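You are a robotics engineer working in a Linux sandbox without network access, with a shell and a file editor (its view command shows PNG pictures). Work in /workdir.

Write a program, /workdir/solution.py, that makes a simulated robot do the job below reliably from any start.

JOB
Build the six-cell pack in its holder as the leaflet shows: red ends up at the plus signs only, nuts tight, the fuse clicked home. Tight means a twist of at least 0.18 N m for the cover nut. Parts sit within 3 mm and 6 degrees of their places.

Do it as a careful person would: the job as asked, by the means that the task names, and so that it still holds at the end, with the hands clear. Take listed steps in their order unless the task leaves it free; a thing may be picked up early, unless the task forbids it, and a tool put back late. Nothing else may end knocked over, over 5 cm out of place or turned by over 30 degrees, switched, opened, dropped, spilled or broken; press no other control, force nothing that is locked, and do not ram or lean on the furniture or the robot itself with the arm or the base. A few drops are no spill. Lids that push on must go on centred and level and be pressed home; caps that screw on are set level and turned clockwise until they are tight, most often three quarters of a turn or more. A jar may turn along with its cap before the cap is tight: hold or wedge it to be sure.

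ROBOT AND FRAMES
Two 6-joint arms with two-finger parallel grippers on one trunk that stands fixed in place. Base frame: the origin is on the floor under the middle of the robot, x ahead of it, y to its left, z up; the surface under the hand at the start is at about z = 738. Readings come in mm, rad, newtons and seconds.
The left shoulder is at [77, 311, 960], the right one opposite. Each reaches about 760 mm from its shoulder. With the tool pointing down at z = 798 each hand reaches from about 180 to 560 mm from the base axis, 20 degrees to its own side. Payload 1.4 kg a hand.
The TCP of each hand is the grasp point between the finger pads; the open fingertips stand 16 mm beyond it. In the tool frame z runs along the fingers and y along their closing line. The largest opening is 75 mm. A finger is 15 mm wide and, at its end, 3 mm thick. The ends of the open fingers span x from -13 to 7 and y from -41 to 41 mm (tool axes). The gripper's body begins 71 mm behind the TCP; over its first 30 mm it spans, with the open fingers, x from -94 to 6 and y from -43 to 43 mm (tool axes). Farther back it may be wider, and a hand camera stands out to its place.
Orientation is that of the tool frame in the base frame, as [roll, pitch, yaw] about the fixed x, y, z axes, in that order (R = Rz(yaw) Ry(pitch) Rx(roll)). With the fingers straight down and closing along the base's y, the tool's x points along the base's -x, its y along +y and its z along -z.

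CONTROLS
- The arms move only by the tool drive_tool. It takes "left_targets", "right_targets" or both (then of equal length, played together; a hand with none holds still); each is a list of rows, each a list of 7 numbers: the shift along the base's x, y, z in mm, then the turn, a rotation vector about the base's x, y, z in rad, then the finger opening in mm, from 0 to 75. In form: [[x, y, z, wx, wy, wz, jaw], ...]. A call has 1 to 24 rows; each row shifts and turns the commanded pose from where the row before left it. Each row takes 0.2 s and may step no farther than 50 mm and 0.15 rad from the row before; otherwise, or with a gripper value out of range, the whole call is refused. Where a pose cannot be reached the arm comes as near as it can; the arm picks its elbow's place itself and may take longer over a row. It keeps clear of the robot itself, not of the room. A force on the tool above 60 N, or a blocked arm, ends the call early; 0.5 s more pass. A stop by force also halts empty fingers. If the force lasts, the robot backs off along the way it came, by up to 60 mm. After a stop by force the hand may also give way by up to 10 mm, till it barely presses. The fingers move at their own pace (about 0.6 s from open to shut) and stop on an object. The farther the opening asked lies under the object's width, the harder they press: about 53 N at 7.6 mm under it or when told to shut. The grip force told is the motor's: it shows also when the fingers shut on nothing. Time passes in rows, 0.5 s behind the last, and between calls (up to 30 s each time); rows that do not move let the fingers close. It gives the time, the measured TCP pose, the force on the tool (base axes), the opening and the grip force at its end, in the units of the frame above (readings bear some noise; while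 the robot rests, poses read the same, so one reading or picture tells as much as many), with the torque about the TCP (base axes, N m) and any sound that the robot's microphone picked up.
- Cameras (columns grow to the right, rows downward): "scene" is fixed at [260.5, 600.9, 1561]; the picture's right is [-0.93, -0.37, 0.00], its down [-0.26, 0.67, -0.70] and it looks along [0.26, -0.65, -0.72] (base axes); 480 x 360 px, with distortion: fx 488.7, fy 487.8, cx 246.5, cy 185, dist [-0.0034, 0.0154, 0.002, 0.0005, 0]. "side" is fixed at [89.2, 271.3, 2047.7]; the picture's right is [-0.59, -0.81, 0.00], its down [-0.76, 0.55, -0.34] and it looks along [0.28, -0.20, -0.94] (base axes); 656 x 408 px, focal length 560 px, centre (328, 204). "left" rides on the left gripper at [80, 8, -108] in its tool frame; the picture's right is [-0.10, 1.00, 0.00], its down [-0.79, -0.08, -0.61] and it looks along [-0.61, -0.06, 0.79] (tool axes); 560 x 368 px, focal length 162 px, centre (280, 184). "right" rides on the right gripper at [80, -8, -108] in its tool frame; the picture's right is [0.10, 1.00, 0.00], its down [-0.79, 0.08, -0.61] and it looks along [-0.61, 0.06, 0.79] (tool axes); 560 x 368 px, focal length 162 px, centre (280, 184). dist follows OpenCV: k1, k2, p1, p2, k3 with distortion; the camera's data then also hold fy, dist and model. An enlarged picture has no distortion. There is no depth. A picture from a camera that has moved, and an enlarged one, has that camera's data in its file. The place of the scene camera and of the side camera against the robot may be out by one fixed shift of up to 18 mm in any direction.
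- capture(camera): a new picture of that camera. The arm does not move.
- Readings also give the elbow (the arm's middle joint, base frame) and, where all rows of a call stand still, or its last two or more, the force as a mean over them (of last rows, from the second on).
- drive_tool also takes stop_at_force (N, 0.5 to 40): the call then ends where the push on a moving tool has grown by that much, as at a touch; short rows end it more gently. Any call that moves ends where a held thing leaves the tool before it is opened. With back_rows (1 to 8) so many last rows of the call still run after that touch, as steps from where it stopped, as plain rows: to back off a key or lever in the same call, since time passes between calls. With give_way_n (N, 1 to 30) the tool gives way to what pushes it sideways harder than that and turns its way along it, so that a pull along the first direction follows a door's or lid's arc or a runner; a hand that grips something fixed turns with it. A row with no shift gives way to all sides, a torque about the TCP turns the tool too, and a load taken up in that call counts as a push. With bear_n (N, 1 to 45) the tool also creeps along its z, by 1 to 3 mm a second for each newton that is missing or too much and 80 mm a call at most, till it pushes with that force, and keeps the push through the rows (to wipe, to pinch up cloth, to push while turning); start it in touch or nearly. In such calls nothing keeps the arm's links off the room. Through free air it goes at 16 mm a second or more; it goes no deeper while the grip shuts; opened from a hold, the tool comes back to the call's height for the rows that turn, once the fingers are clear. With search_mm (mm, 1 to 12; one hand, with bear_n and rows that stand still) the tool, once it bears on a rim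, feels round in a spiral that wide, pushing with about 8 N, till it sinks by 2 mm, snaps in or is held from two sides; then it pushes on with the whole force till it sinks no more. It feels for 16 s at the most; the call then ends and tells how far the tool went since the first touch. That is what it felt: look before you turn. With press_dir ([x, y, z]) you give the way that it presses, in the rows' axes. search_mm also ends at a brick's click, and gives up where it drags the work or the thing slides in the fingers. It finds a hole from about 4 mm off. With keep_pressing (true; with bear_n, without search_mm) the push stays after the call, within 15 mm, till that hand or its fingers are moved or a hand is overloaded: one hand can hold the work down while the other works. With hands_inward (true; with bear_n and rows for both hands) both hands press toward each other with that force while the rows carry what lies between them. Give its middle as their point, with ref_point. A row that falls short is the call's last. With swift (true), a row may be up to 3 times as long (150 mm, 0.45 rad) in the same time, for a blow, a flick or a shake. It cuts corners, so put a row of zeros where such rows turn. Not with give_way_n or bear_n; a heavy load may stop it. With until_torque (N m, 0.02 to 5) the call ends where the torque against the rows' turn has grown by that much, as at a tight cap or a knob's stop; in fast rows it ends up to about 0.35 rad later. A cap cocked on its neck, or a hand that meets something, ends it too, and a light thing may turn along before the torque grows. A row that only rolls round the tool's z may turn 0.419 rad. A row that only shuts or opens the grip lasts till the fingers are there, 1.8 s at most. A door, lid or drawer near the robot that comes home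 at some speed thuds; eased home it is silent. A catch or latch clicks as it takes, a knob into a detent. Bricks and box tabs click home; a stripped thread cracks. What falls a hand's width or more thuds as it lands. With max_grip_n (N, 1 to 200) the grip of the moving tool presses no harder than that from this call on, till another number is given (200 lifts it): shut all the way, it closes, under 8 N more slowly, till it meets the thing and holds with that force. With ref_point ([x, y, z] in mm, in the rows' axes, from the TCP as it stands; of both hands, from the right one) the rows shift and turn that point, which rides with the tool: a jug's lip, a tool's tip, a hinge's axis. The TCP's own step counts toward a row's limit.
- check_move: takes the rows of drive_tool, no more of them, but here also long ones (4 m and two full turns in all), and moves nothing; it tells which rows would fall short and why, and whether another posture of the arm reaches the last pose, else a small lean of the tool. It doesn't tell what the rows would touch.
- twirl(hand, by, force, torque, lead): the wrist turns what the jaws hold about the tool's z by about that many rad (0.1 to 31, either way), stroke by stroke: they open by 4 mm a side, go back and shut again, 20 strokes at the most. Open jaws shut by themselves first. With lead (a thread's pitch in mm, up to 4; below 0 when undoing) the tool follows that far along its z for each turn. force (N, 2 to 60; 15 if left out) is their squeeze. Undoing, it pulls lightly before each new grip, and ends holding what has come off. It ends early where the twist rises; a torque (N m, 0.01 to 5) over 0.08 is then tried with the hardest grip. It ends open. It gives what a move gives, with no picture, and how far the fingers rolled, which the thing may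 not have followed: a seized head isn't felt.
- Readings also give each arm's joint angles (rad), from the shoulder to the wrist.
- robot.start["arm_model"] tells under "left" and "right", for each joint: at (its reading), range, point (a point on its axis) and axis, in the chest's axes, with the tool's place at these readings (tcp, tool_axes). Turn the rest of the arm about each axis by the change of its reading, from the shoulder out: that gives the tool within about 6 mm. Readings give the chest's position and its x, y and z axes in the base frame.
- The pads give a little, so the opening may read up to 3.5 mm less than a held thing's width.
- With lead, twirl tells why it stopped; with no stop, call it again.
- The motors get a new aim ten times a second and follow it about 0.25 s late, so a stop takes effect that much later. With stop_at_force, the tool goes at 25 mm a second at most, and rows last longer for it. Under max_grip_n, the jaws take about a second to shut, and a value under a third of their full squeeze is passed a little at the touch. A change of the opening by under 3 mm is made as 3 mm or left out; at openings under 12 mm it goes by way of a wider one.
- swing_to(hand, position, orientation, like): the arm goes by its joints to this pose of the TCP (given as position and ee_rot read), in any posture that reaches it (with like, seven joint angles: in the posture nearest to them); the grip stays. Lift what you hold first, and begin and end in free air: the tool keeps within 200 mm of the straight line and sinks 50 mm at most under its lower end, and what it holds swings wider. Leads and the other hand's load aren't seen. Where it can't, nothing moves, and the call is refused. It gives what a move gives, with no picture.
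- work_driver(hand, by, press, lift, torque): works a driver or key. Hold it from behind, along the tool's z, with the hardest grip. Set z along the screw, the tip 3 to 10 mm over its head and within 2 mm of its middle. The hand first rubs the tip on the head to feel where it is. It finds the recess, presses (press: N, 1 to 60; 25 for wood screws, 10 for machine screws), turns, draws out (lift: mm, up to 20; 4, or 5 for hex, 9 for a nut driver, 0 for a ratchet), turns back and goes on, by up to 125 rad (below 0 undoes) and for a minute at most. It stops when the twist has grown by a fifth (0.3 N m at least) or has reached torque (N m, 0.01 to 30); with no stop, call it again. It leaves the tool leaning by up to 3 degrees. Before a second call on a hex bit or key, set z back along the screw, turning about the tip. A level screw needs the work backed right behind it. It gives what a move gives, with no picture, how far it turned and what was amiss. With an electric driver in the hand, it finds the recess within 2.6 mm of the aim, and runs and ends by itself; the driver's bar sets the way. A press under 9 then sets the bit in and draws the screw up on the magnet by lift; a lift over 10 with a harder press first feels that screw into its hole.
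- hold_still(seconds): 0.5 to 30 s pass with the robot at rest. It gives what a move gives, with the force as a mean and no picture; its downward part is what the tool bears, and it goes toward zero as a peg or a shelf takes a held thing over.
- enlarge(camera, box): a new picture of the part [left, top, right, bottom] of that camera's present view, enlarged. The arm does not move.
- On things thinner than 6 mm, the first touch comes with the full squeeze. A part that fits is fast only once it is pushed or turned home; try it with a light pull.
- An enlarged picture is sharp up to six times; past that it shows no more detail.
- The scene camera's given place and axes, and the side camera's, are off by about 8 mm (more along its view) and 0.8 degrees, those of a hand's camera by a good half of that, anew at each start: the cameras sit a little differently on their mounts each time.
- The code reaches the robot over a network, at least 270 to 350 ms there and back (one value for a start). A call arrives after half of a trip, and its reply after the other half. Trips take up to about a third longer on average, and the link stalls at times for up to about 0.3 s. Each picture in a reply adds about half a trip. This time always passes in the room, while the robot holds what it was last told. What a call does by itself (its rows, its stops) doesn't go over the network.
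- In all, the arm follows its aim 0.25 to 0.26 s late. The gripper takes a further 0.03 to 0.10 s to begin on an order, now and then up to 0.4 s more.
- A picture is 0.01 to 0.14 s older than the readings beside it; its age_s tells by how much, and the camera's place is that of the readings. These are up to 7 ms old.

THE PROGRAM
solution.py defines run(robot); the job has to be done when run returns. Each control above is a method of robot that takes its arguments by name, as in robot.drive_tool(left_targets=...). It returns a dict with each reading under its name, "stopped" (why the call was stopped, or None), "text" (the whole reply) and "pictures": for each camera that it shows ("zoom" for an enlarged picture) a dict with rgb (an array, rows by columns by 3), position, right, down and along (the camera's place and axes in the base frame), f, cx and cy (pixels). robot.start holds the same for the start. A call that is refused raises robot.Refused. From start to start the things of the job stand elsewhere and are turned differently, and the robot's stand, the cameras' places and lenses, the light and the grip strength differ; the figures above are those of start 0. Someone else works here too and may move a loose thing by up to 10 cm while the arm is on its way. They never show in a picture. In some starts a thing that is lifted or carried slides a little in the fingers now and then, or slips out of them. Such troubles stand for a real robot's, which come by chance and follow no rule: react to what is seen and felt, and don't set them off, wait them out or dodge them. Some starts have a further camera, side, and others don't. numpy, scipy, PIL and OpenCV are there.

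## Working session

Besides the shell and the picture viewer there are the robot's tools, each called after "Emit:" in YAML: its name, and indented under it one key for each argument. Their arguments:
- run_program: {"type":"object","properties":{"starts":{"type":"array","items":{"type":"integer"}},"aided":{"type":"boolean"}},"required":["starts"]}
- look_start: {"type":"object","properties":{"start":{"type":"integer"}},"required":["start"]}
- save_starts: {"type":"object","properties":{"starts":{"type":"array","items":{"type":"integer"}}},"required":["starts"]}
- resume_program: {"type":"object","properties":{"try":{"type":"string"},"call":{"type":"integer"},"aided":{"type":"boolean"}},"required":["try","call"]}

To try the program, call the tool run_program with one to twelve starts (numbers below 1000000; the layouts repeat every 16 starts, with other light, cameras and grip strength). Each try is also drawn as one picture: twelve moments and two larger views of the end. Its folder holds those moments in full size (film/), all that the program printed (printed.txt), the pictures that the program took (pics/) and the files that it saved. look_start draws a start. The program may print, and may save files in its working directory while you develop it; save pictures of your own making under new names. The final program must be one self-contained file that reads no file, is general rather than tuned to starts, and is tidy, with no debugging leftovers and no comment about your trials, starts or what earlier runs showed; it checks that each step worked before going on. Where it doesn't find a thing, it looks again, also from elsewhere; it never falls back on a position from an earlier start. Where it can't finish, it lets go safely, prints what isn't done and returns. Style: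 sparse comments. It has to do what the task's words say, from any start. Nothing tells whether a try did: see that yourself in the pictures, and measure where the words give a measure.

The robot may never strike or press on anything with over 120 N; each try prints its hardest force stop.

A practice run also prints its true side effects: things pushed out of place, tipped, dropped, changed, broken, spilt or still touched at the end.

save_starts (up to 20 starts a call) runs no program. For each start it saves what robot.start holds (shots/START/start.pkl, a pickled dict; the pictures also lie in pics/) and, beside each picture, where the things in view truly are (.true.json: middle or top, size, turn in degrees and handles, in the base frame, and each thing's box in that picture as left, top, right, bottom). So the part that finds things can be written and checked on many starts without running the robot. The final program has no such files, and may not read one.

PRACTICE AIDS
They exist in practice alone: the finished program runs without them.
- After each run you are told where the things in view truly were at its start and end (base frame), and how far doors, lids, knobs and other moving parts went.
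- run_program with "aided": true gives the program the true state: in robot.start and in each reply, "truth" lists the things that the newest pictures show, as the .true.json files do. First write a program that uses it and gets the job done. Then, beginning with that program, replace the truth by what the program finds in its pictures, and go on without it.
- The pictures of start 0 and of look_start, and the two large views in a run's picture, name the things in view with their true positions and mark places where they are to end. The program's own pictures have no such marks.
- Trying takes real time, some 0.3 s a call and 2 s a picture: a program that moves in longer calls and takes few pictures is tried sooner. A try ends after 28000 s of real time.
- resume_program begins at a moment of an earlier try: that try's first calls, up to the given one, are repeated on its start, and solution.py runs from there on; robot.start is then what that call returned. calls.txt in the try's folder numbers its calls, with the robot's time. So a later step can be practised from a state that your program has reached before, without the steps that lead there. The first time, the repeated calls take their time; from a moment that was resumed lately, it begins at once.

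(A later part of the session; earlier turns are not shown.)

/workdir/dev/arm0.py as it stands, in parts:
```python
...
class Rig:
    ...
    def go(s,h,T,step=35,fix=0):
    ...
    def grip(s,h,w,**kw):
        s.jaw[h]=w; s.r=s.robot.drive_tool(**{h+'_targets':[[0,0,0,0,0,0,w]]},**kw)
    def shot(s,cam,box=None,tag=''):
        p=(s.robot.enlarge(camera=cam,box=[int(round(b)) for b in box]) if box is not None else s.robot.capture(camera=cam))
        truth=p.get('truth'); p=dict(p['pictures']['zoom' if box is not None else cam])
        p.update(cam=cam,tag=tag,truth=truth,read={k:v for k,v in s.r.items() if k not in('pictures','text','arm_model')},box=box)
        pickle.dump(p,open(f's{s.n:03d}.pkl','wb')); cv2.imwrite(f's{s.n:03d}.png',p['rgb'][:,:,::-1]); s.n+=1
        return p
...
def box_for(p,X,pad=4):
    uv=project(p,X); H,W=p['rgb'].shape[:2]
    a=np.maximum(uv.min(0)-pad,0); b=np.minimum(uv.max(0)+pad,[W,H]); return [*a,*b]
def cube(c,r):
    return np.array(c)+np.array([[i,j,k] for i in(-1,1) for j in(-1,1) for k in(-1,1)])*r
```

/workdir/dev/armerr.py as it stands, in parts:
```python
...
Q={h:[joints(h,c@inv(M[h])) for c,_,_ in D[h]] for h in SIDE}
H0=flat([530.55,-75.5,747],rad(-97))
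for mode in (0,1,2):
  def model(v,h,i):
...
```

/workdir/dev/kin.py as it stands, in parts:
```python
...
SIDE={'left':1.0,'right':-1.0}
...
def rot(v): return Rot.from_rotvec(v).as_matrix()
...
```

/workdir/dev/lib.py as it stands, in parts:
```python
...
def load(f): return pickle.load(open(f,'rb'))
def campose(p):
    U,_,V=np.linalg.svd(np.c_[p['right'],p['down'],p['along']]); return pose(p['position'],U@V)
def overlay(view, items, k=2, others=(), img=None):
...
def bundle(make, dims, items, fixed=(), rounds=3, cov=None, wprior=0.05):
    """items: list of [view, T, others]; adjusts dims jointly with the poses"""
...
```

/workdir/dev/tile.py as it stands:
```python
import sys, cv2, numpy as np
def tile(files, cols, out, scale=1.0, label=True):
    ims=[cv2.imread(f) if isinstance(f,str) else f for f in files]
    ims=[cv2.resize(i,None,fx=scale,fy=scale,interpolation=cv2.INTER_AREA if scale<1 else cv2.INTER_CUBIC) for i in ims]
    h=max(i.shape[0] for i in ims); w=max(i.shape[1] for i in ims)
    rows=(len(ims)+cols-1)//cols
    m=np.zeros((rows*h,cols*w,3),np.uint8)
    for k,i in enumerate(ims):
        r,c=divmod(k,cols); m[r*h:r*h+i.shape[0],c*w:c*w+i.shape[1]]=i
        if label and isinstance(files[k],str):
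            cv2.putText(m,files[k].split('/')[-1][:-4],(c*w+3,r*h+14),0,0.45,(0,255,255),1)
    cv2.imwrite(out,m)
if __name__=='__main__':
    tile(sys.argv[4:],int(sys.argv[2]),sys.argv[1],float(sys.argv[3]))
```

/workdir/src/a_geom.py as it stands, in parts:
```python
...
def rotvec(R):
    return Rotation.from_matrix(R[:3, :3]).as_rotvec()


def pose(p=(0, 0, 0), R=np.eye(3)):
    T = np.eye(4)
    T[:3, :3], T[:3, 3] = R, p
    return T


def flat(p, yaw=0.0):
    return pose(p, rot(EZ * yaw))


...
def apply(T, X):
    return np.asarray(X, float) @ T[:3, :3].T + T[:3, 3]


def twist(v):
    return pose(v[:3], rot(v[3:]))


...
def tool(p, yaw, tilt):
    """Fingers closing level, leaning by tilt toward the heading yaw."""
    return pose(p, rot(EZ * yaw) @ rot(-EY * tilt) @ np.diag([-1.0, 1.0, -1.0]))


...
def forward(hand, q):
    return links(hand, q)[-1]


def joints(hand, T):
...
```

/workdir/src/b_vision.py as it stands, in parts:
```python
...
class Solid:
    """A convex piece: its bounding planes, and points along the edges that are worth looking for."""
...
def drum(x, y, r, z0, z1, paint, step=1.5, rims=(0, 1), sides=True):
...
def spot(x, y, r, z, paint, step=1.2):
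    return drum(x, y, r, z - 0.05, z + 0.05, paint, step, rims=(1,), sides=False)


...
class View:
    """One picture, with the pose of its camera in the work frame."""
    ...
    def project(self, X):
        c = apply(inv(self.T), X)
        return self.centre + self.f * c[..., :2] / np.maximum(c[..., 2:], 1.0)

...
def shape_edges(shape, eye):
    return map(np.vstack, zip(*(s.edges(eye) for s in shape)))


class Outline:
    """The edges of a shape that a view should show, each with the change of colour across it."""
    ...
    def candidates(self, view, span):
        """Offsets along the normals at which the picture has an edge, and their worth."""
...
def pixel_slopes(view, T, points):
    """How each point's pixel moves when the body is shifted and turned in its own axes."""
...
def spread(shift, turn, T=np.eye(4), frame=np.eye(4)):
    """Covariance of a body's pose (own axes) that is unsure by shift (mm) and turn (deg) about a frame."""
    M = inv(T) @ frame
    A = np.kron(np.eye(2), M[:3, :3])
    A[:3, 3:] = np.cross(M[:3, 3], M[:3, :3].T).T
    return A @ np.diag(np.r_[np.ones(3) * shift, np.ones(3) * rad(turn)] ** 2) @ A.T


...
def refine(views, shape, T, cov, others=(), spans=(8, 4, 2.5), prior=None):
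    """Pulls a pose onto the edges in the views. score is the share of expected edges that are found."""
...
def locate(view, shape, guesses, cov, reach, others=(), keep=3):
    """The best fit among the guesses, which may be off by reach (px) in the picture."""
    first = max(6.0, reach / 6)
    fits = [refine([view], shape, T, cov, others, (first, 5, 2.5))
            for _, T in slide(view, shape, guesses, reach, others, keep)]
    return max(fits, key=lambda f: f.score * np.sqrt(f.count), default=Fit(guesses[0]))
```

```bash
cd /workdir; R=runs/005_start0; cat $R/log.txt; python3 - <<'E'
import pickle,glob
print([(int(f[-7:-4]),pickle.load(open(f,'rb'))['tag']) for f in sorted(glob.glob('runs/005_start0/s*.pkl')) if pickle.load(open(f,'rb'))['tag']!='full'])
E
python3 dev/tile.py out/a.png 3 1.0 $R/s008.png $R/s012.png $R/s013.png $R/s017.png $R/s018.png $R/s020.png
```

```text
[(0, 'fing'), (1, 'fing'), (2, 'fing'), (3, 'fing'), (4, 'fing'), (5, 'fing'), (6, 'fing'), (7, 'fing'), (8, 'fing'), (9, 'fing'), (10, 'fing'), (11, 'fing'), (12, 'fing'), (13, 'fing'), (14, 'fing'), (15, 'fing'), (16, 'finger'), (17, 'finger'), (18, 'finger'), (19, 'finger'), (20, 'finger'), (21, 'finger'), (22, 'finger'), (24, 'board'), (26, 'board'), (28, 'board'), (30, 'board'), (32, 'nut'), (34, 'nut'), (36, 'nut'), (38, 'fuse'), (40, 'fuse'), (42, 'fuse'), (44, 'fuse'), (46, 'cover'), (48, 'cover'), (50, 'cover'), (52, 'cover'), (54, 'cover'), (56, 'cell'), (58, 'cell'), (60, 'cell'), (62, 'cell'), (64, 'cell'), (66, 'cell'), (68, 'block'), (70, 'block'), (72, 'block'), (74, 'fblock'), (76, 'fblock'), (78, 'fblock')]
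```

View /workdir/out/a.png

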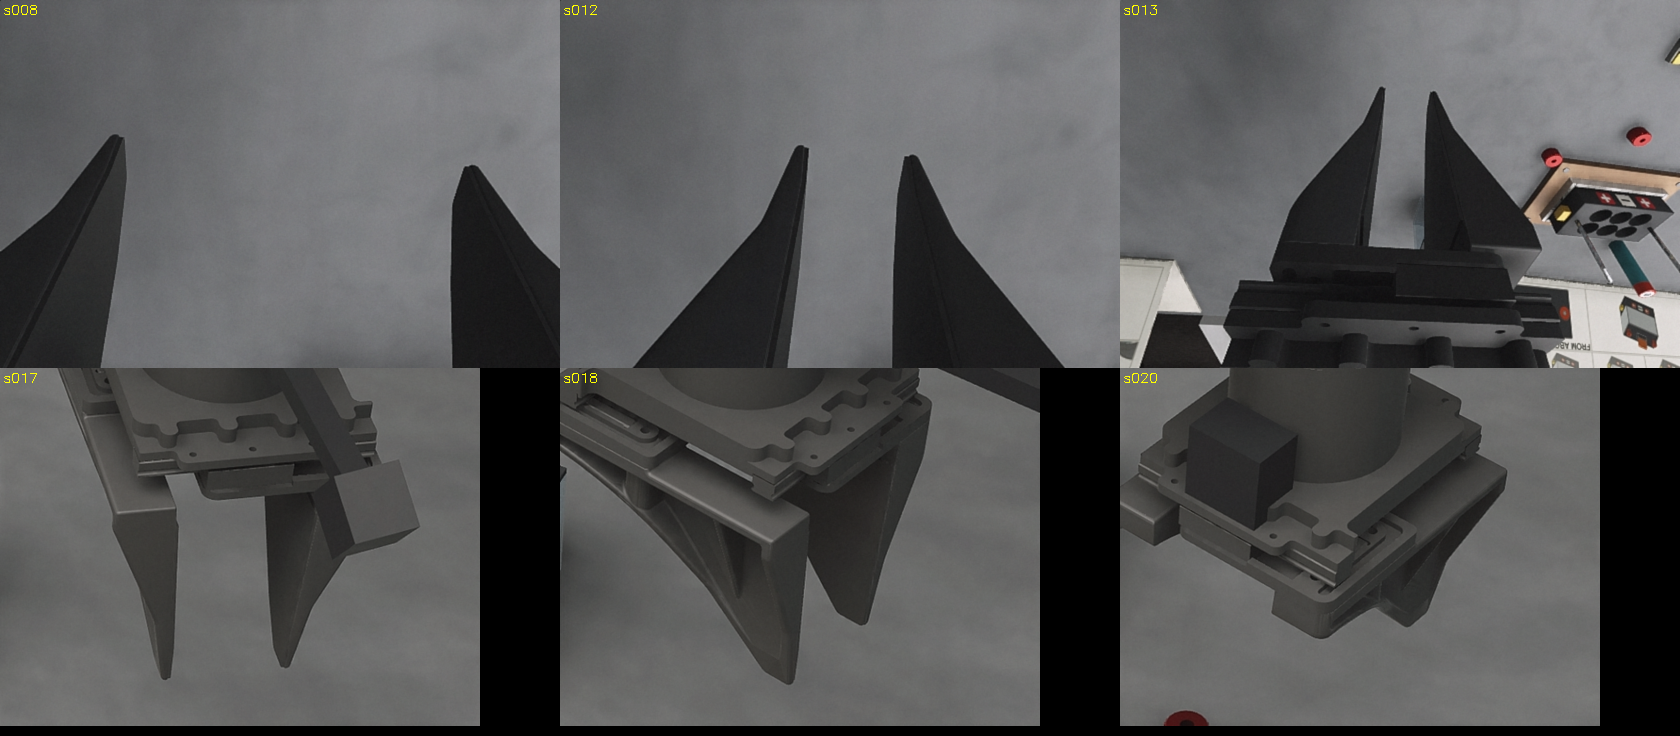

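```bash
cd /workdir; R=runs/005_start0; python3 dev/tile.py out/a.png 4 0.88 $R/s024.png $R/s028.png $R/s034.png $R/s042.png $R/s040.png $R/s048.png $R/s052.png $R/s054.png $R/s058.png $R/s064.png $R/s070.png $R/s076.png
```

```text
(no output)
```

View /workdir/out/a.png

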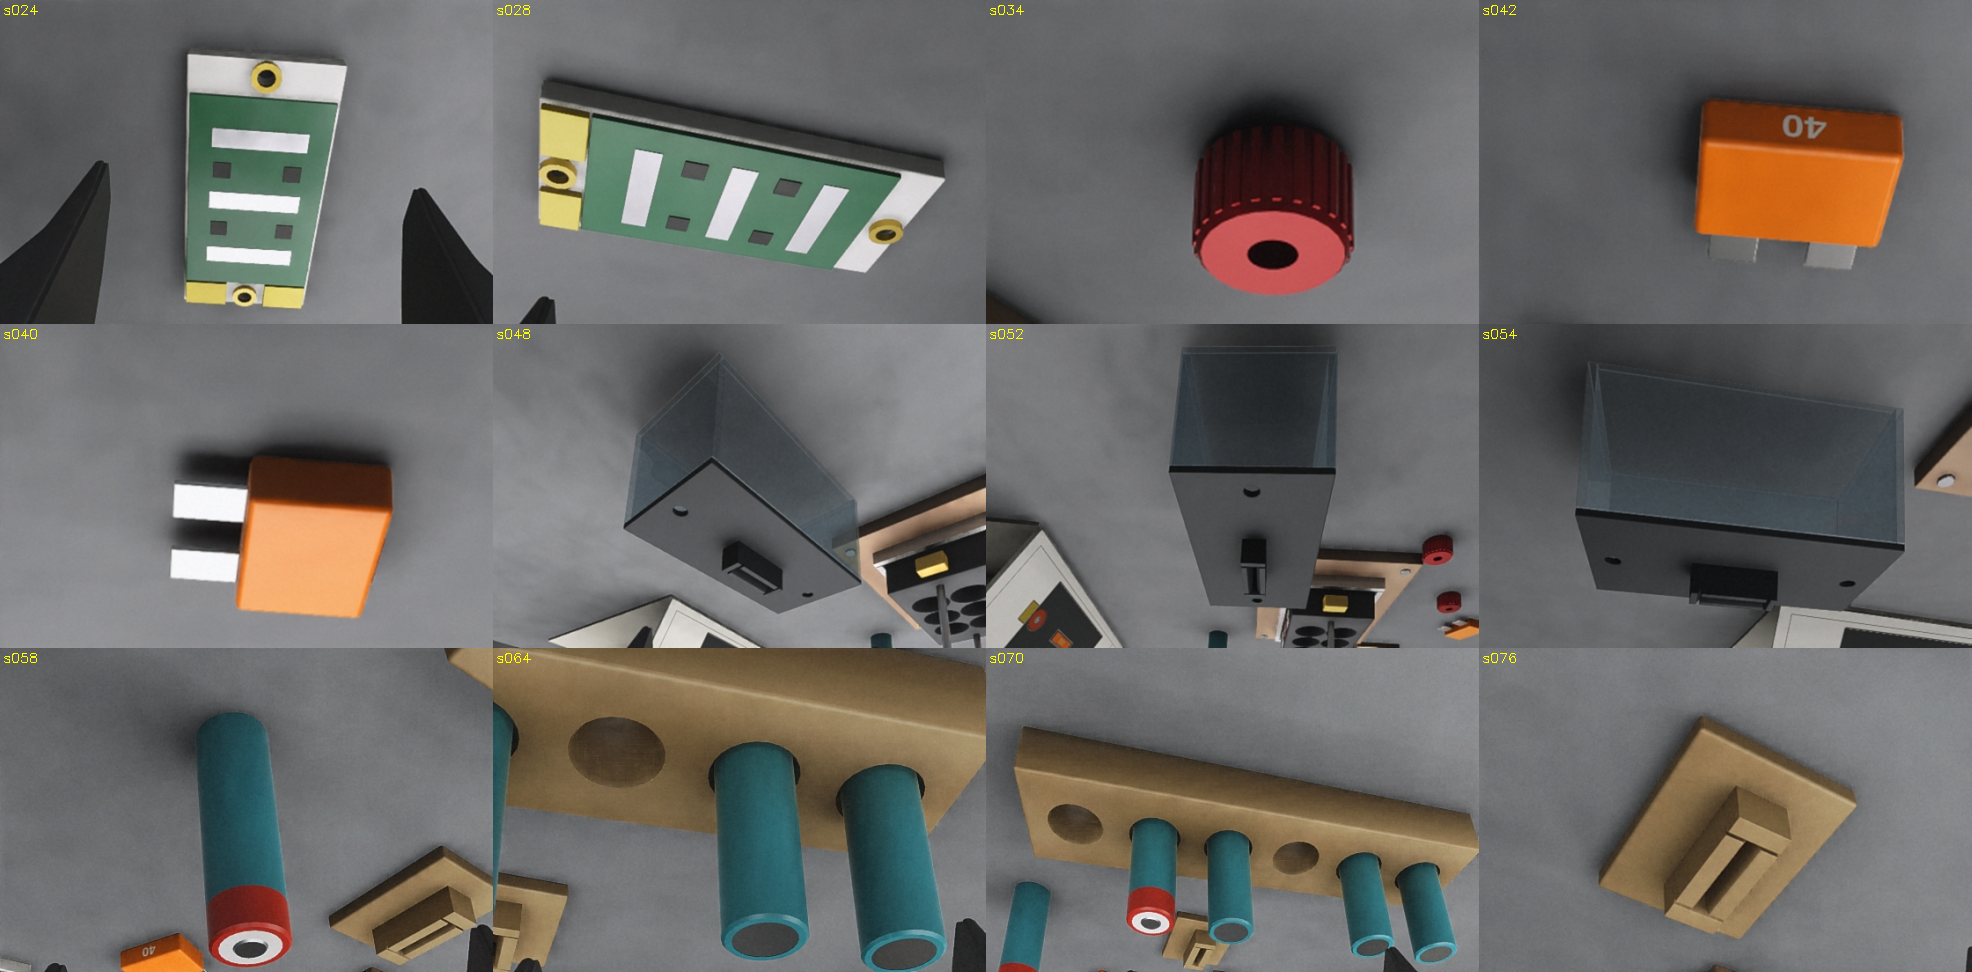

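```bash
cd /workdir; cat > dev/cal0.py <<'E'
from lib import *
MOUNT={'left':twist(np.array([78.9964, 7.7302, -106.478, -0.497, -0.5479, 1.6016])),'right':twist(np.array([80.2009, -6.5984, -108.9239, -0.5329, -0.4844, 1.4149]))}
CAL={'left':(rad([-0.19,0.26,0.45,1.01,0.97,-1.02]),np.r_[-4.65,-0.37,5.23,rad([-0.06,0.13,0.36])]),'right':(rad([-0.19,-0.11,0.62,0.04,-1.,0.4]),np.r_[-4.53,-1.43,1.33,rad([-0.01,-0.1,0.12])])}
def view0(f):
    p=load(f); h=p['cam']; q=joints(h,campose(p)@inv(MOUNT[h]))
    return View(p,twist(-np.r_[-1.97,-3.2,0,0,0,0])@forward(h,q+CAL[h][0])@MOUNT[h]@twist(CAL[h][1]))
import inspect
def defaults(make): return {k:float(v.default) for k,v in inspect.signature(make).parameters.items()}
E
cat > dev/fitparts.py <<'E'
from cal0 import *
R='runs/005_start0/'
def board(L=102,W=49,H=5,gl=78,gw=46,gt=1.2,sx=24.5,sl=7,sw=34,qx=12.2,qy=12.3,ql=6,qw=6,ex=46,er=5,eh=8,ei=3,yx=45,yy=15,yl=11,yw=16,yh=1.5):
    S=[box((0,0,H/2),(L,W,H),'white'),box((0,0,H+gt/2),(gl,gw,gt),'green')]; z=H+gt
    S+=[box((i*sx,0,z),(sl,sw,0.1),'metal') for i in(-1,0,1)]
    for s in(-1,1):
        S+=[box((s*qx,t*qy,z),(ql,qw,0.1),'case') for t in(-1,1)]
        S+=[drum(s*ex,0,er,H,eh,'brass',1,rims=(1,),sides=False),spot(s*ex,0,ei,eh,'hole',1),box((yx,s*yy,H+yh/2),(yl,yw,yh),'yellow')]
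    return S
def nut(r=9,h1=11,r2=8.3,h=12,ri=2.8):
    return [drum(0,0,r,0,h1,'red',1,rims=(0,)),drum(0,0,r2,h1,h,'red',1,rims=(1,),sides=False),spot(0,0,ri,h,'hole',0.7)]
def fuse(w=29,t=9,h=20,bl=12,bx=7.5,bw=7,bt=1.2):
    return [box((0,0,h/2),(w,t,h),'orange',1)]+[box((s*bx,0,-bl/2),(bw,bt,bl),'metal',1) for s in(-1,1)]
def cover(L=110,W=58,H=56,t=2.5,hx=46,hr=3.2,sl=33,sw=11,sh=10,il=26,iw=4):
    return [box((0,0,(H-t)/2),(L,W,H-t),'glass'),box((0,0,H-t/2),(L,W,t),'lid'),box((0,0,H+sh/2),(sl,sw,sh),'lid',1),box((0,0,H+sh),(il,iw,0.1),'hole',1)]+[spot(s*hx,0,hr,H,'metal',0.8) for s in(-1,1)]
def cell(r=10.5,h=69,b=58,rw=8,rb=4.3,hb=70,r1=9.7,h1=68):
    return [drum(0,0,r,0,b,'teal'),drum(0,0,r,b,h1,'red',rims=()),drum(0,0,r1,h1,h,'red',rims=(1,),sides=False),spot(0,0,rw,h,'white'),drum(0,0,rb,h,hb,'metal',1,rims=(1,),sides=False)]
def celld(r=10.5,h=70,rw=8,r1=9.7,h1=69):
    return [drum(0,0,r,25,h1,'teal',rims=()),drum(0,0,r1,h1,h,'teal',rims=(1,),sides=False),spot(0,0,rw,h,'metal')]
def block(L=224,W=52,H=26,px=36,hr=12.5):
    return [box((0,0,H/2),(L,W,H),'block',3)]+[spot((i-2.5)*px,0,hr,H,'brass',2) for i in range(6)]
def fblock(L=56,W=46,H=6,sl=35,sw=13,sh=12,il=25,iw=4):
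    return [box((0,0,H/2),(L,W,H),'block'),box((0,0,H+sh/2),(sl,sw,sh),'block'),box((0,0,H+sh),(il,iw,0.1),'hole')]
Z=738
jobs=[(board,[24,26,28,30],flat((298,-80,Z),0),('ex',)),(nut,[32,34,36],flat((429,-84,Z)),()),
 (fuse,[38,40,42,44],flat((398,-25,Z+4.5),rad(-121))@pose((0,4,0),rot(EX*np.pi/2)),('w',)),
 (cover,[46,48,50,52,54],flat((569,-236,Z),rad(86)),('hx',)),(cell,[56,58,60],flat((355,91,Z)),('r',)),(celld,[62,64,66],flat((534,179,Z+6)),('r','h')),
 (block,[68,70,72],flat((480,179,Z)),('px',)),(fblock,[74,76,78],flat((466,58,Z),rad(-97)),('L',))]
ims=[]
for make,ks,T0,fixed in jobs:
    print('==',make.__name__); dims=defaults(make); items=[]
    for k in ks:
        v=view0(R+f's{k:03d}.pkl'); c=spread((3,3,2),(.5,.5,2),T0,pose(T0[:3,3]))
        f=locate(v,make(**dims),[T0],c,35); items.append([v,f.T,(),c]); print(round(f.score,2),f.T[:3,3]-T0[:3,3],end=' ')
    import io,contextlib
    b=io.StringIO()
    with contextlib.redirect_stdout(b): dims=bundle(make,dims,items,fixed=fixed,rounds=7)
    print(); print(b.getvalue().split('\n')[-3],{k:round(float(x),2) for k,x in dims.items()})
    v,T=items[2 if make in(board,fuse) else 1][:2]; ims.append(overlay(v,[(make(**dims),T)],1.0))
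tile(ims,4,'out/a.png',0.9)
E
python3 dev/fitparts.py
cat > solution.py <<'E'
import sys; sys.path.insert(0,'/workdir/dev')
from arm0 import *
def run(robot):
    g=Rig(robot)
    park={'left':tool((250,400,950),10,0),'right':tool((250,-400,950),-10,0)}
    for o in SIDE: g.go(o,park[o])
    g.grip('right',40)
    g.go('left',tool((430,120,880),-75,50))
    for yaw,tilt in ((15,0),(45,0),(100,0),(-20,0),(15,-30),(15,40)):
        g.go('right',tool((400,-30,850),yaw,tilt)); T=g.T('right')
        p=g.shot('left',None,'full')
        g.shot('left',box_for(p,cube(T[:3,3]-25*T[:3,2]-25*T[:3,0],45),0),'finger')
        g.shot('left',box_for(p,cube(T[:3,3]+5*T[:3,2],22),0),'tip')
E
```

```text
== board
0.61 [-2.9   4.75  4.12] 0.69 [-1.42  4.64  2.49] 0.68 [-1.56  4.76  1.72] 0.63 [-3.42  5.64  4.83] 
round 6 score 0.754 step 0.085 {'L': 102.06, 'W': 48.83, 'H': 0.27, 'gl': 77.91, 'gw': 46.44, 'gt': 1.76, 'sx': 24.52, 'sl': 6.93, 'sw': 31.84, 'qx': 12.15, 'qy': 11.93, 'ql': 6.02, 'qw': 6.26, 'ex': 46.0, 'er': 4.73, 'eh': 2.38, 'ei': 2.75, 'yx': 44.89, 'yy': 15.42, 'yl': 10.95, 'yw': 15.76, 'yh': 2.06}
== nut
0.25 [-1.48  2.9  -1.09] 0.3 [-2.41  2.7   1.1 ] 0.28 [ 1.06  3.57 -1.05] 
round 6 score 0.278 step 0.017 {'r': 8.95, 'h1': 11.0, 'r2': 8.25, 'h': 12.17, 'ri': 2.89}
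== fuse
0.6 [-0.56  4.69  2.1 ] 0.46 [-0.91  4.08  2.59] 0.61 [ 0.93  5.21 -0.13] 0.49 [-0.07  3.9   2.35] 
round 6 score 0.634 step 0.025 {'w': 29.0, 't': 8.89, 'h': 20.15, 'bl': 11.28, 'bx': 7.79, 'bw': 7.7, 'bt': 0.78}
== cover
0.75 [-0.91  3.94 -1.61] 0.79 [-0.55  3.74 -1.97] 0.74 [-1.6   5.47 -0.87] 0.74 [-0.71  3.76 -1.87] 0.7 [-1.16  5.19 -1.77] 
round 6 score 0.807 step 0.077 {'L': 110.3, 'W': 57.81, 'H': 56.62, 't': 2.42, 'hx': 46.0, 'hr': 3.05, 'sl': 32.78, 'sw': 9.85, 'sh': 11.57, 'il': 25.74, 'iw': 3.2}
== cell
0.83 [-2.09  5.79 -1.5 ] 0.78 [-2.28  4.39 -1.18] 0.82 [-2.19  6.17 -0.99] 
round 6 score 0.924 step 0.053 {'r': 10.5, 'h': 69.8, 'b': 58.2, 'rw': 8.06, 'rb': 4.02, 'hb': 70.39, 'r1': 9.75, 'h1': 68.0}
== celld
0.4 [-3.2   7.82 -3.08] 0.89 [-3.06  7.2  -3.9 ] 0.98 [-2.04  8.89 -3.13] 
round 6 score 0.739 step 0.009 {'r': 10.5, 'h': 70.0, 'rw': 8.03, 'r1': 9.76, 'h1': 69.0}
== block
0.57 [-4.37  7.94 -4.64] 0.55 [-3.3   8.17 -3.41] 0.65 [-2.52  8.37 -1.79] 
round 6 score 0.815 step 0.011 {'L': 223.0, 'W': 51.68, 'H': 25.11, 'px': 36.0, 'hr': 11.97}
== fblock
0.5 [-2.89  5.47 -3.11] 0.52 [-1.74  5.03 -4.97] 0.55 [-2.67  5.13 -1.43] 
round 6 score 0.776 step 0.097 {'L': 56.0, 'W': 45.63, 'H': 6.78, 'sl': 36.73, 'sw': 14.34, 'sh': 11.71, 'il': 25.01, 'iw': 3.9}
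```

View /workdir/out/a.png

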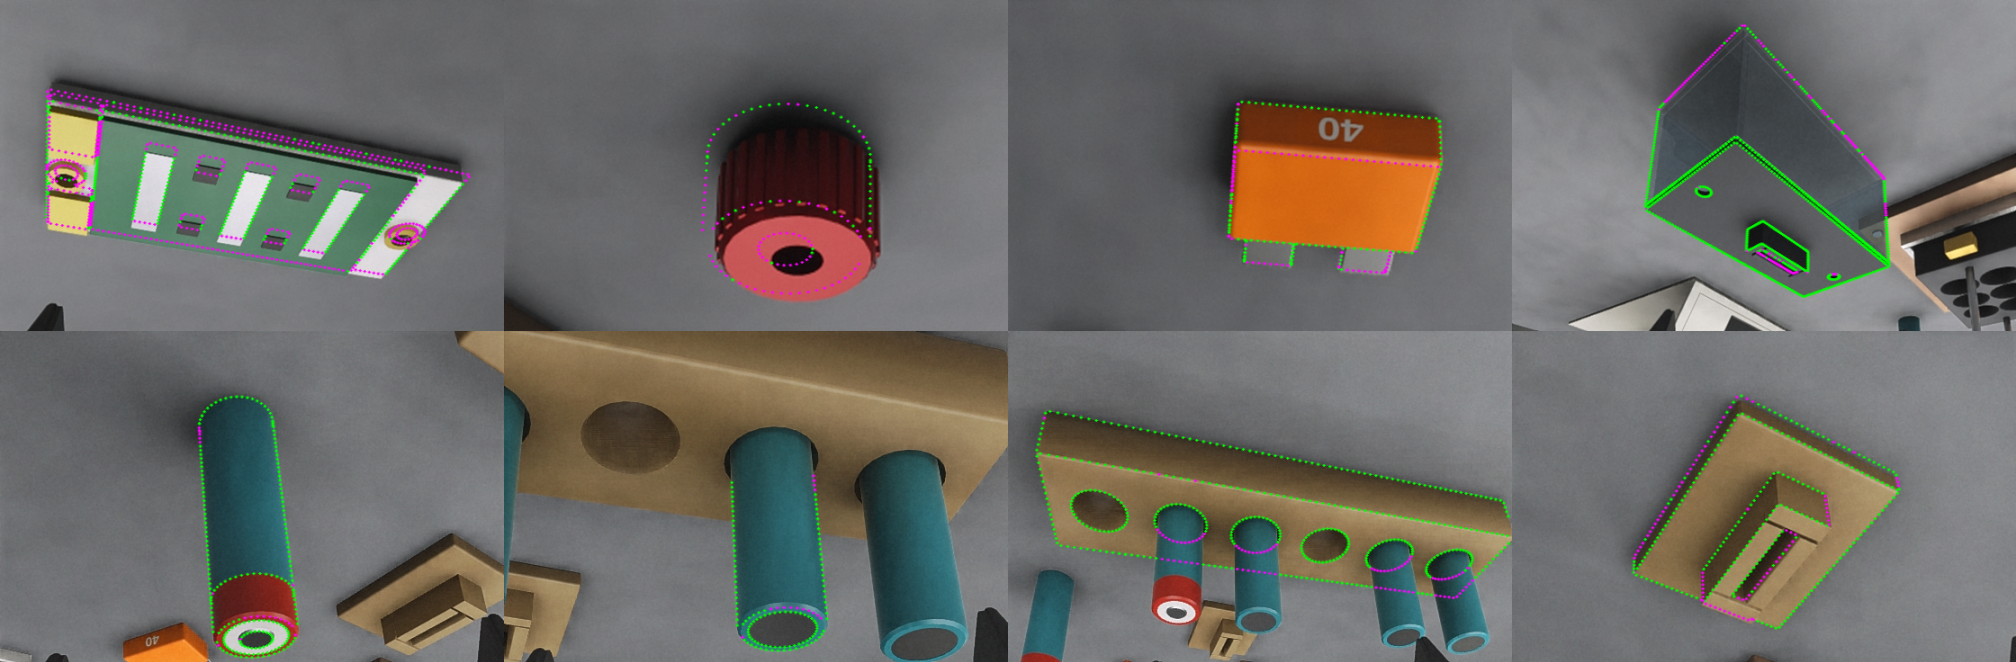

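Emit:
run_program:
  starts: [0]

```text
start 0: the program crashed; ended at 28 s after 20 calls; force stops 0; side effects: none; picture: runs/006_start0/film.png
truly, at the start (base frame, mm): round cell middle [355.0, 91.0, 773.0], turned 73.0 degrees; round cell middle [462.0, 180.0, 779.0], turned 180.0 degrees; round cell middle [426.0, 180.0, 779.0], turned 180.0 degrees; round cell middle [534.0, 179.0, 779.0], turned 180.0 degrees; round cell middle [637.0, 9.0, 773.0], turned -22.0 degrees; round cell middle [570.0, 179.0, 779.0], turned 180.0 degrees; contact board middle [298.0, -80.0, 742.0], turned 0.0 degrees; pack cover middle [569.0, -236.0, 772.0], turned 86.0 degrees; cover nut middle [429.0, -84.0, 744.0], turned 43.0 degrees; cover nut middle [461.0, -161.0, 744.0], turned 156.0 degrees; plug-in fuse middle [398.0, -25.0, 743.0], turned -121.0 degrees; cell case middle [530.0, -80.0, 795.0], turned -97.0 degrees; fuse block middle [466.0, 58.0, 747.0], turned -97.0 degrees; cell block middle [480.0, 179.0, 751.0], turned 0.0 degrees
truly, at the end (base frame, mm): round cell middle [355.0, 91.0, 773.0], turned 73.0 degrees; round cell middle [462.0, 180.0, 779.0], turned 180.0 degrees; round cell middle [426.0, 180.0, 779.0], turned 180.0 degrees; round cell middle [534.0, 179.0, 779.0], turned 180.0 degrees; round cell middle [637.0, 9.0, 773.0], turned -22.0 degrees; round cell middle [570.0, 179.0, 779.0], turned 180.0 degrees; contact board middle [298.0, -80.0, 742.0], turned 0.0 degrees; pack cover middle [569.0, -236.0, 772.0], turned 86.0 degrees; cover nut middle [429.0, -84.0, 744.0], turned 43.0 degrees; cover nut middle [461.0, -161.0, 744.0], turned 156.0 degrees; plug-in fuse middle [398.0, -25.0, 743.0], turned -121.0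 degrees; cell block middle [480.0, 179.0, 751.0], turned 0.0 degrees; fuse block middle [466.0, 58.0, 747.0], turned -97.0 degrees; cell case middle [530.0, -80.0, 795.0], turned -97.0 degrees; leaflet middle [851.0, -4.0, 871.0], turned -101.0 degrees
Traceback (most recent call last):
  File "solution.py", line 10, in run
    g.go('right',tool((400,-30,850),yaw,tilt)); T=g.T('right')
    ~~~~^^^^^^^^^^^^^^^^^^^^^^^^^^^^^^^^^^^^^^
  File "/workdir/dev/arm0.py", line 17, in go
    assert margin(h,T)>0,(h,T,qb)
           ^^^^^^^^^^^^^
AssertionError: ('right', array([[ -0.837,  -0.259,  -0.483, 400.   ],
       [ -0.224,   0.966,  -0.129, -30.   ],
       [  0.5  ,   0.   ,  -0.866, 850.   ],
       [  0.   ,   0.   ,   0.   ,   1.   ]]), None)
```

```bash
cd /workdir; python3 - <<'E'
import re
s=open('dev/cal0.py').read()
s=s.replace("twist(-np.r_[-1.97,-3.2,0,0,0,0])@","H0@inv(twist(np.r_[-1.97,-3.2,0,rad([-0.32,-0.16,0.6])]))@inv(H0)@").replace("def view0","H0=flat([530.55,-75.5,747],rad(-97))\ndef view0")
open('dev/cal0.py','w').write(s)
s=open('dev/fitparts.py').read()
s=s.replace("[T0],c,35)","[T0],c,70)").replace("for make,ks,T0,fixed in jobs:","for make,ks,T0,fixed in jobs[:3]:").replace("tile(ims,4,'out/a.png',0.9)","tile(ims+['runs/006_start0/s001.png','runs/006_start0/s002.png','runs/006_start0/s008.png'],3,'out/a.png',1.0)").replace("qw=6,ex=46,er=5,eh=8,ei=3","qw=6,ex=46,er=4.7,eh=8,ei=2.8").replace("H=5,gl","H=6,gl").replace("sw=34","sw=32")
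open('dev/fitparts.py','w').write(s)
E
python3 dev/fitparts.py
```

```text
== board
0.71 [-2.79  1.72  2.93] 0.81 [-0.56  1.42  0.31] 0.81 [-0.57  1.68 -0.67] 0.72 [-2.5   2.58  2.45] 
round 6 score 0.567 step 0.109 {'L': 101.99, 'W': 48.63, 'H': 0.33, 'gl': 77.86, 'gw': 46.3, 'gt': 1.78, 'sx': 24.51, 'sl': 6.93, 'sw': 31.79, 'qx': 12.19, 'qy': 11.91, 'ql': 6.03, 'qw': 6.16, 'ex': 46.0, 'er': 4.71, 'eh': 2.42, 'ei': 2.75, 'yx': 44.81, 'yy': 15.32, 'yl': 10.91, 'yw': 15.68, 'yh': 2.19}
== nut
0.59 [-0.5   1.22  0.12] 0.71 [ 0.18  1.46 -0.45] 0.65 [-0.7   1.66  0.37] 
round 6 score 0.828 step 0.004 {'r': 9.01, 'h1': 11.0, 'r2': 8.0, 'h': 11.92, 'ri': 2.83}
== fuse
0.59 [1.1  0.51 1.23] 0.56 [ 1.78  3.59 -1.19] 0.6 [ 1.77  1.33 -0.15] 0.45 [1.67 0.52 1.37] 
round 6 score 0.686 step 0.039 {'w': 29.0, 't': 9.39, 'h': 20.29, 'bl': 11.61, 'bx': 7.99, 'bw': 7.48, 'bt': 1.01}
```

View /workdir/out/a.png

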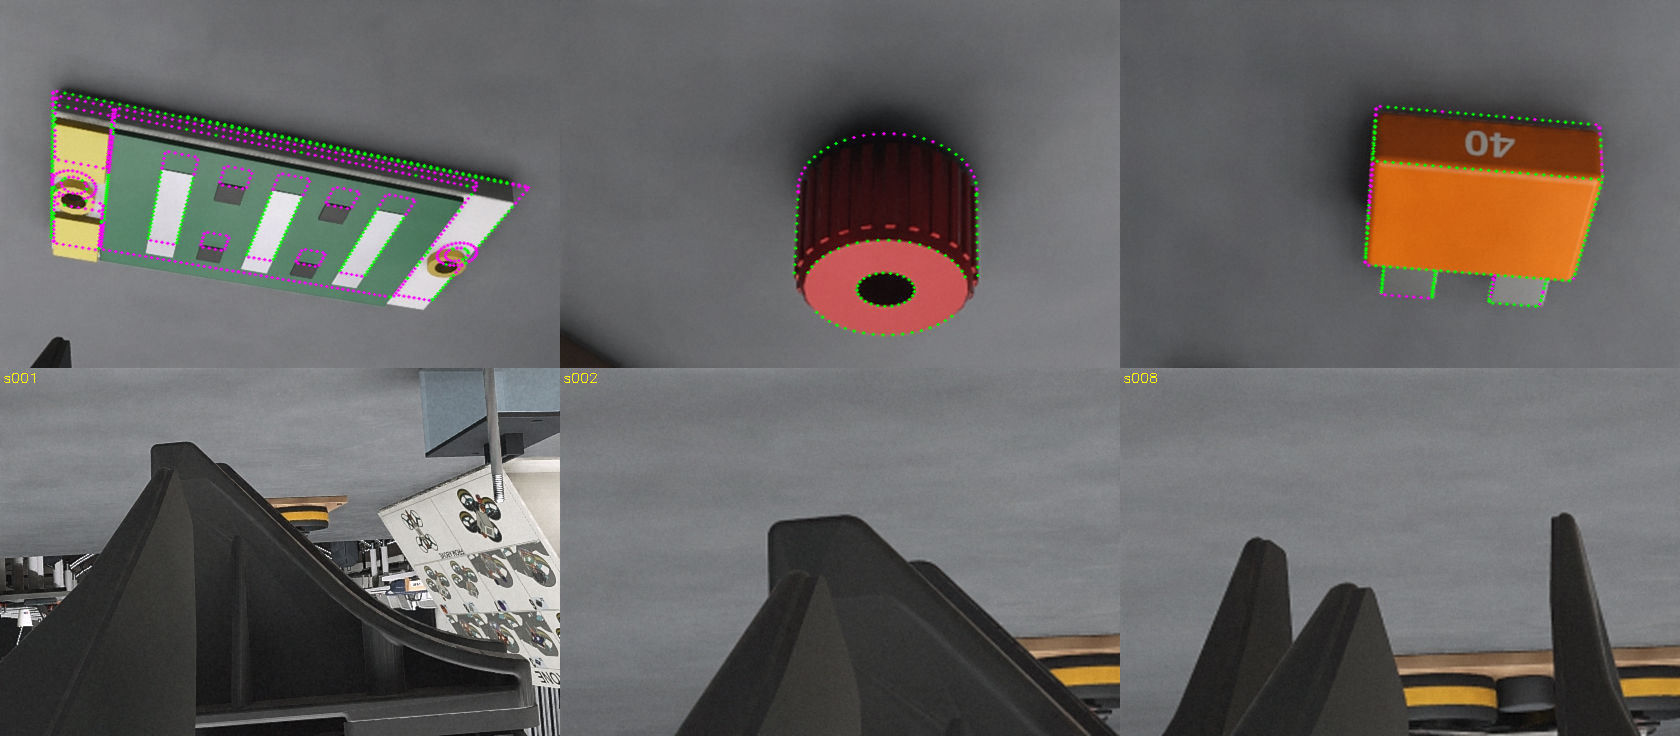

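```bash
cd /workdir
cat > dev/fitfing.py <<'E'
from cal0 import *
def fingers(w,xf=5.5,xf2=6,xb=-5.5,x1=-17,z1=0,x2=-55,z2=-45,t0=2.5,t1=5,zt=-8,t2=20,zb=-62,gap=0,tb=2.5,tb2=6,xi=-40):
    S=[]
    for s in(-1,1):
        y=lambda t:s*(w/2+gap+t)
        fx=lambda z:xf+(xf2-xf)*(16-z)/78
        a,b,c=(xf,y(0),16),(xb,y(0),16),(x1,y(0),z1); d=(x2,y(0),z2)
        f0,f1,f2=(xf,y(t0),16),(fx(zt),y(t1),zt),(fx(zb),y(t2),zb)
        b0,c0,d0=(xb,y(t0),16),(x1,y(tb),z1),(x2,y(tb2),z2)
        S+=[Solid([a,b,c,d,f0,f1,b0,c0,d0,(fx(z2),y(0),z2),(fx(z2),y(t1),z2)],'finger',[(a,b),(b,c),(c,d),(f0,f1),(a,f0),(f0,b0),(a,(fx(z2),y(0),z2)),(b0,c0),(c0,d0)],0.8),
            Solid([f1,f2,(fx(zt),y(0),zt),(fx(zb),y(0),zb),(xi,y(0),zb),(xi,y(t2),zb)],'finger',[(f1,f2)],1.5)]
    return S
if __name__=='__main__':
    dims=defaults(fingers); items=[]; ws=[]
    for k in (0,2,4,8,10,12,1,9,5,13):
        p=load(f'runs/005_start0/s{k:03d}.pkl'); h=p['cam']; v=View(p,MOUNT[h]@twist(CAL[h][1])); w=p['read'][h+'_width']
        c=spread(2,0.4); f=locate(v,fingers(w,**dims),[np.eye(4)],c,30); items.append([v,f.T,(),c]); ws.append(w); print(k,h,w,round(f.score,2),f.T[:3,3])
    for k in (1,2,4,5,7,8,10,11):
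        f_=f'runs/006_start0/s{k:03d}.pkl'; p=load(f_); v=view0(f_); d=p['read']; w=d['right_width']
        T=forward('right',joints('right',pose(d['right_position'],Rotation.from_euler('xyz',d['right_ee_rot']).as_matrix()))+CAL['right'][0]); T=H0@inv(twist(np.r_[-1.97,-3.2,0,rad([-0.32,-0.16,0.6])]))@inv(H0)@T
        v.T=inv(T)@v.T; oth=[(fingers(75),v.T@inv(MOUNT['left']@twist(CAL['left'][1])),1.5)]
        c=spread(2,0.4); f=locate(v,fingers(w,**dims),[np.eye(4)],c,40,oth); items.append([v,f.T,oth,c]); ws.append(w); print(k,w,round(f.score,2),f.T[:3,3])
    names=[n for n in dims if n not in('xf','z1','z2','zb','xi')]
    for it in range(8):
        H=np.eye(len(names))*0.5; g=np.zeros(len(names)); sc=[]
        for item,wd in zip(items,ws):
            view,T,others,c=item; shape=fingers(wd,**dims)
            f=refine([view],shape,T,c,others,(6,3),prior=np.eye(4)); item[1]=T=f.T; sc.append(f.score)
            o=Outline(view,shape,T,others); wdt=max(1,6-it); off,w=o.candidates(view,2*wdt+1)
            w=w/(1+(off/wdt)**2)**2; b=w.argmax(1); r=np.arange(len(b)); off=off[r,b]; w=w[r,b]
            J=np.einsum('nk,nkj->nj',o.normal,pixel_slopes(view,T,o.points)); eye=apply(inv(T),view.T[:3,3])
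            D=np.array([((view.project(apply(T,next(shape_edges(fingers(wd,**{**dims,n:dims[n]+1e-4}),eye))[o.index]))-o.uv)*o.normal).sum(1)/1e-4 for n in names]).T
            A=J.T@(J*w[:,None])+np.linalg.inv(c)*30; B=J.T@(D*w[:,None]); Ai=np.linalg.inv(A)
            H+=D.T@(D*w[:,None])-B.T@Ai@B; g+=D.T@(w*off)-B.T@Ai@(J.T@(w*off))
        for n,x in zip(names,np.linalg.solve(H,g)): dims[n]+=np.clip(x,-1.5,1.5)
    print(np.round(sc,2),{k:round(float(x),2) for k,x in dims.items()})
    for i in items: print(i[1][:3,3],np.degrees(rotvec(i[1])),end=';')
    tile([overlay(items[i][0],[(fingers(ws[i],**dims),items[i][1])],1,items[i][2]) for i in (0,5,7,10,13,15)],3,'out/a.png')
E
python3 dev/fitfing.py
```

```text
Traceback (most recent call last):
  File "/workdir/dev/fitfing.py", line 14, in <module>
    dims=defaults(fingers); items=[]; ws=[]
  File "/workdir/dev/cal0.py", line 9, in defaults
    def defaults(make): return {k:float(v.default) for k,v in inspect.signature(make).parameters.items()}
                                  ~~~~~^^^^^^^^^^^
TypeError: float() argument must be a string or a real number, not 'type'
```

View /workdir/out/a.png

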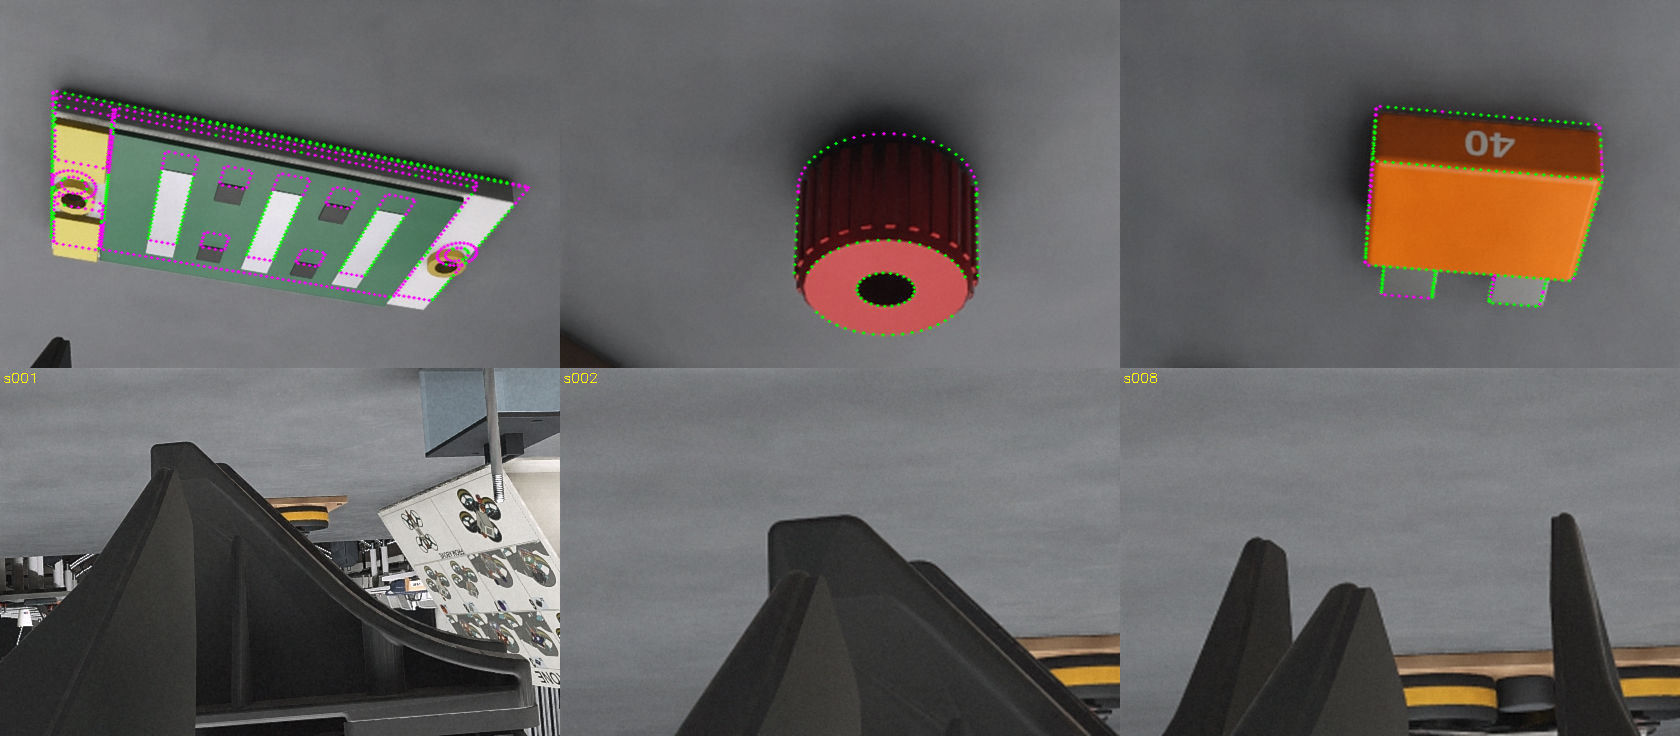

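```bash
cd /workdir; sed -i 's/for k,v in inspect.signature(make).parameters.items()}/for k,v in inspect.signature(make).parameters.items() if v.default is not inspect._empty}/' dev/cal0.py; python3 dev/fitfing.py
```

```text
0 left 75.0 0.47 [ 0.78 -0.9   1.01]
2 left 50.0 0.48 [ 1.02 -0.74  2.86]
4 left 21.0 0.48 [ 1.64 -0.76  2.69]
8 right 75.0 0.48 [ 1.09 -0.3   0.06]
10 right 50.0 0.44 [ 1.31 -0.49  0.37]
12 right 21.0 0.52 [ 1.84 -0.44  0.74]
1 left 75.0 0.59 [ 0.82 -0.75  1.  ]
9 right 75.0 0.58 [ 1.05 -0.68 -0.66]
5 left 21.0 0.52 [ 2.36 -0.79  0.67]
13 right 21.0 0.55 [ 2.38 -0.53 -0.87]
1 40.0 0.49 [1.2 0.8 1.3]
2 40.0 0.63 [1.34 0.91 1.29]
4 40.0 0.52 [0.54 1.64 1.91]
5 40.0 0.62 [0.77 1.51 1.98]
7 40.0 0.47 [0.35 1.21 2.13]
8 40.0 0.67 [0.99 1.24 2.39]
10 40.0 0.69 [ 1.42 -0.26  1.43]
11 40.0 0.67 [ 1.2  -0.04  1.39]
[0.91 0.82 0.7  0.91 0.79 0.66 0.92 0.85 0.7  0.76 0.42 0.61 0.51 0.48 0.43 0.39 0.53 0.74] {'xf': 5.5, 'xf2': 7.55, 'xb': -5.76, 'x1': -20.0, 'z1': 0.0, 'x2': -52.21, 'z2': -45.0, 't0': 2.17, 't1': 6.85, 'zt': -13.4, 't2': 24.41, 'zb': -62.0, 'gap': 0.41, 'tb': 4.16, 'tb2': 5.71, 'xi': -40.0}
[-0.48 -0.89  1.33] [-0.07  0.07 -0.05];[-0.63 -0.87  2.06] [ 0.02 -0.25  0.05];[-1.4  -0.92  4.47] [ 0.12 -0.22  0.03];[-0.19 -0.35 -0.78] [-0.34 -0.06  0.15];[-0.36 -0.35  0.02] [-0.5  -0.35  0.09];[-1.64 -0.05  2.78] [-0.32 -0.51  0.19];[-0.49 -0.86  0.82] [-0.09 -0.99  0.  ];[-0.19 -0.38 -1.32] [-0.32 -0.94  0.16];[-1.05 -0.92  3.15] [-0.18 -0.53  0.22];[-1.06 -0.2   1.36] [-0.12 -0.64 -0.27];[1.71 0.74 1.25] [ 0.07  0.04 -0.01];[1.62 0.78 1.27] [0.07 0.44 0.1 ];[1.29 0.54 2.19] [-0.09  0.78  0.75];[1.46 0.44 2.28] [-0.03  0.37  0.82];[-0.31  1.1   2.74] [-0.94 -0.02 -0.35];[1.76 1.91 2.66] [0.47 0.03 0.22];[1.68 0.4  1.16] [ 0.27  0.36 -0.01];[1.66 0.3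  1.22] [ 0.28  0.43 -0.04];
```

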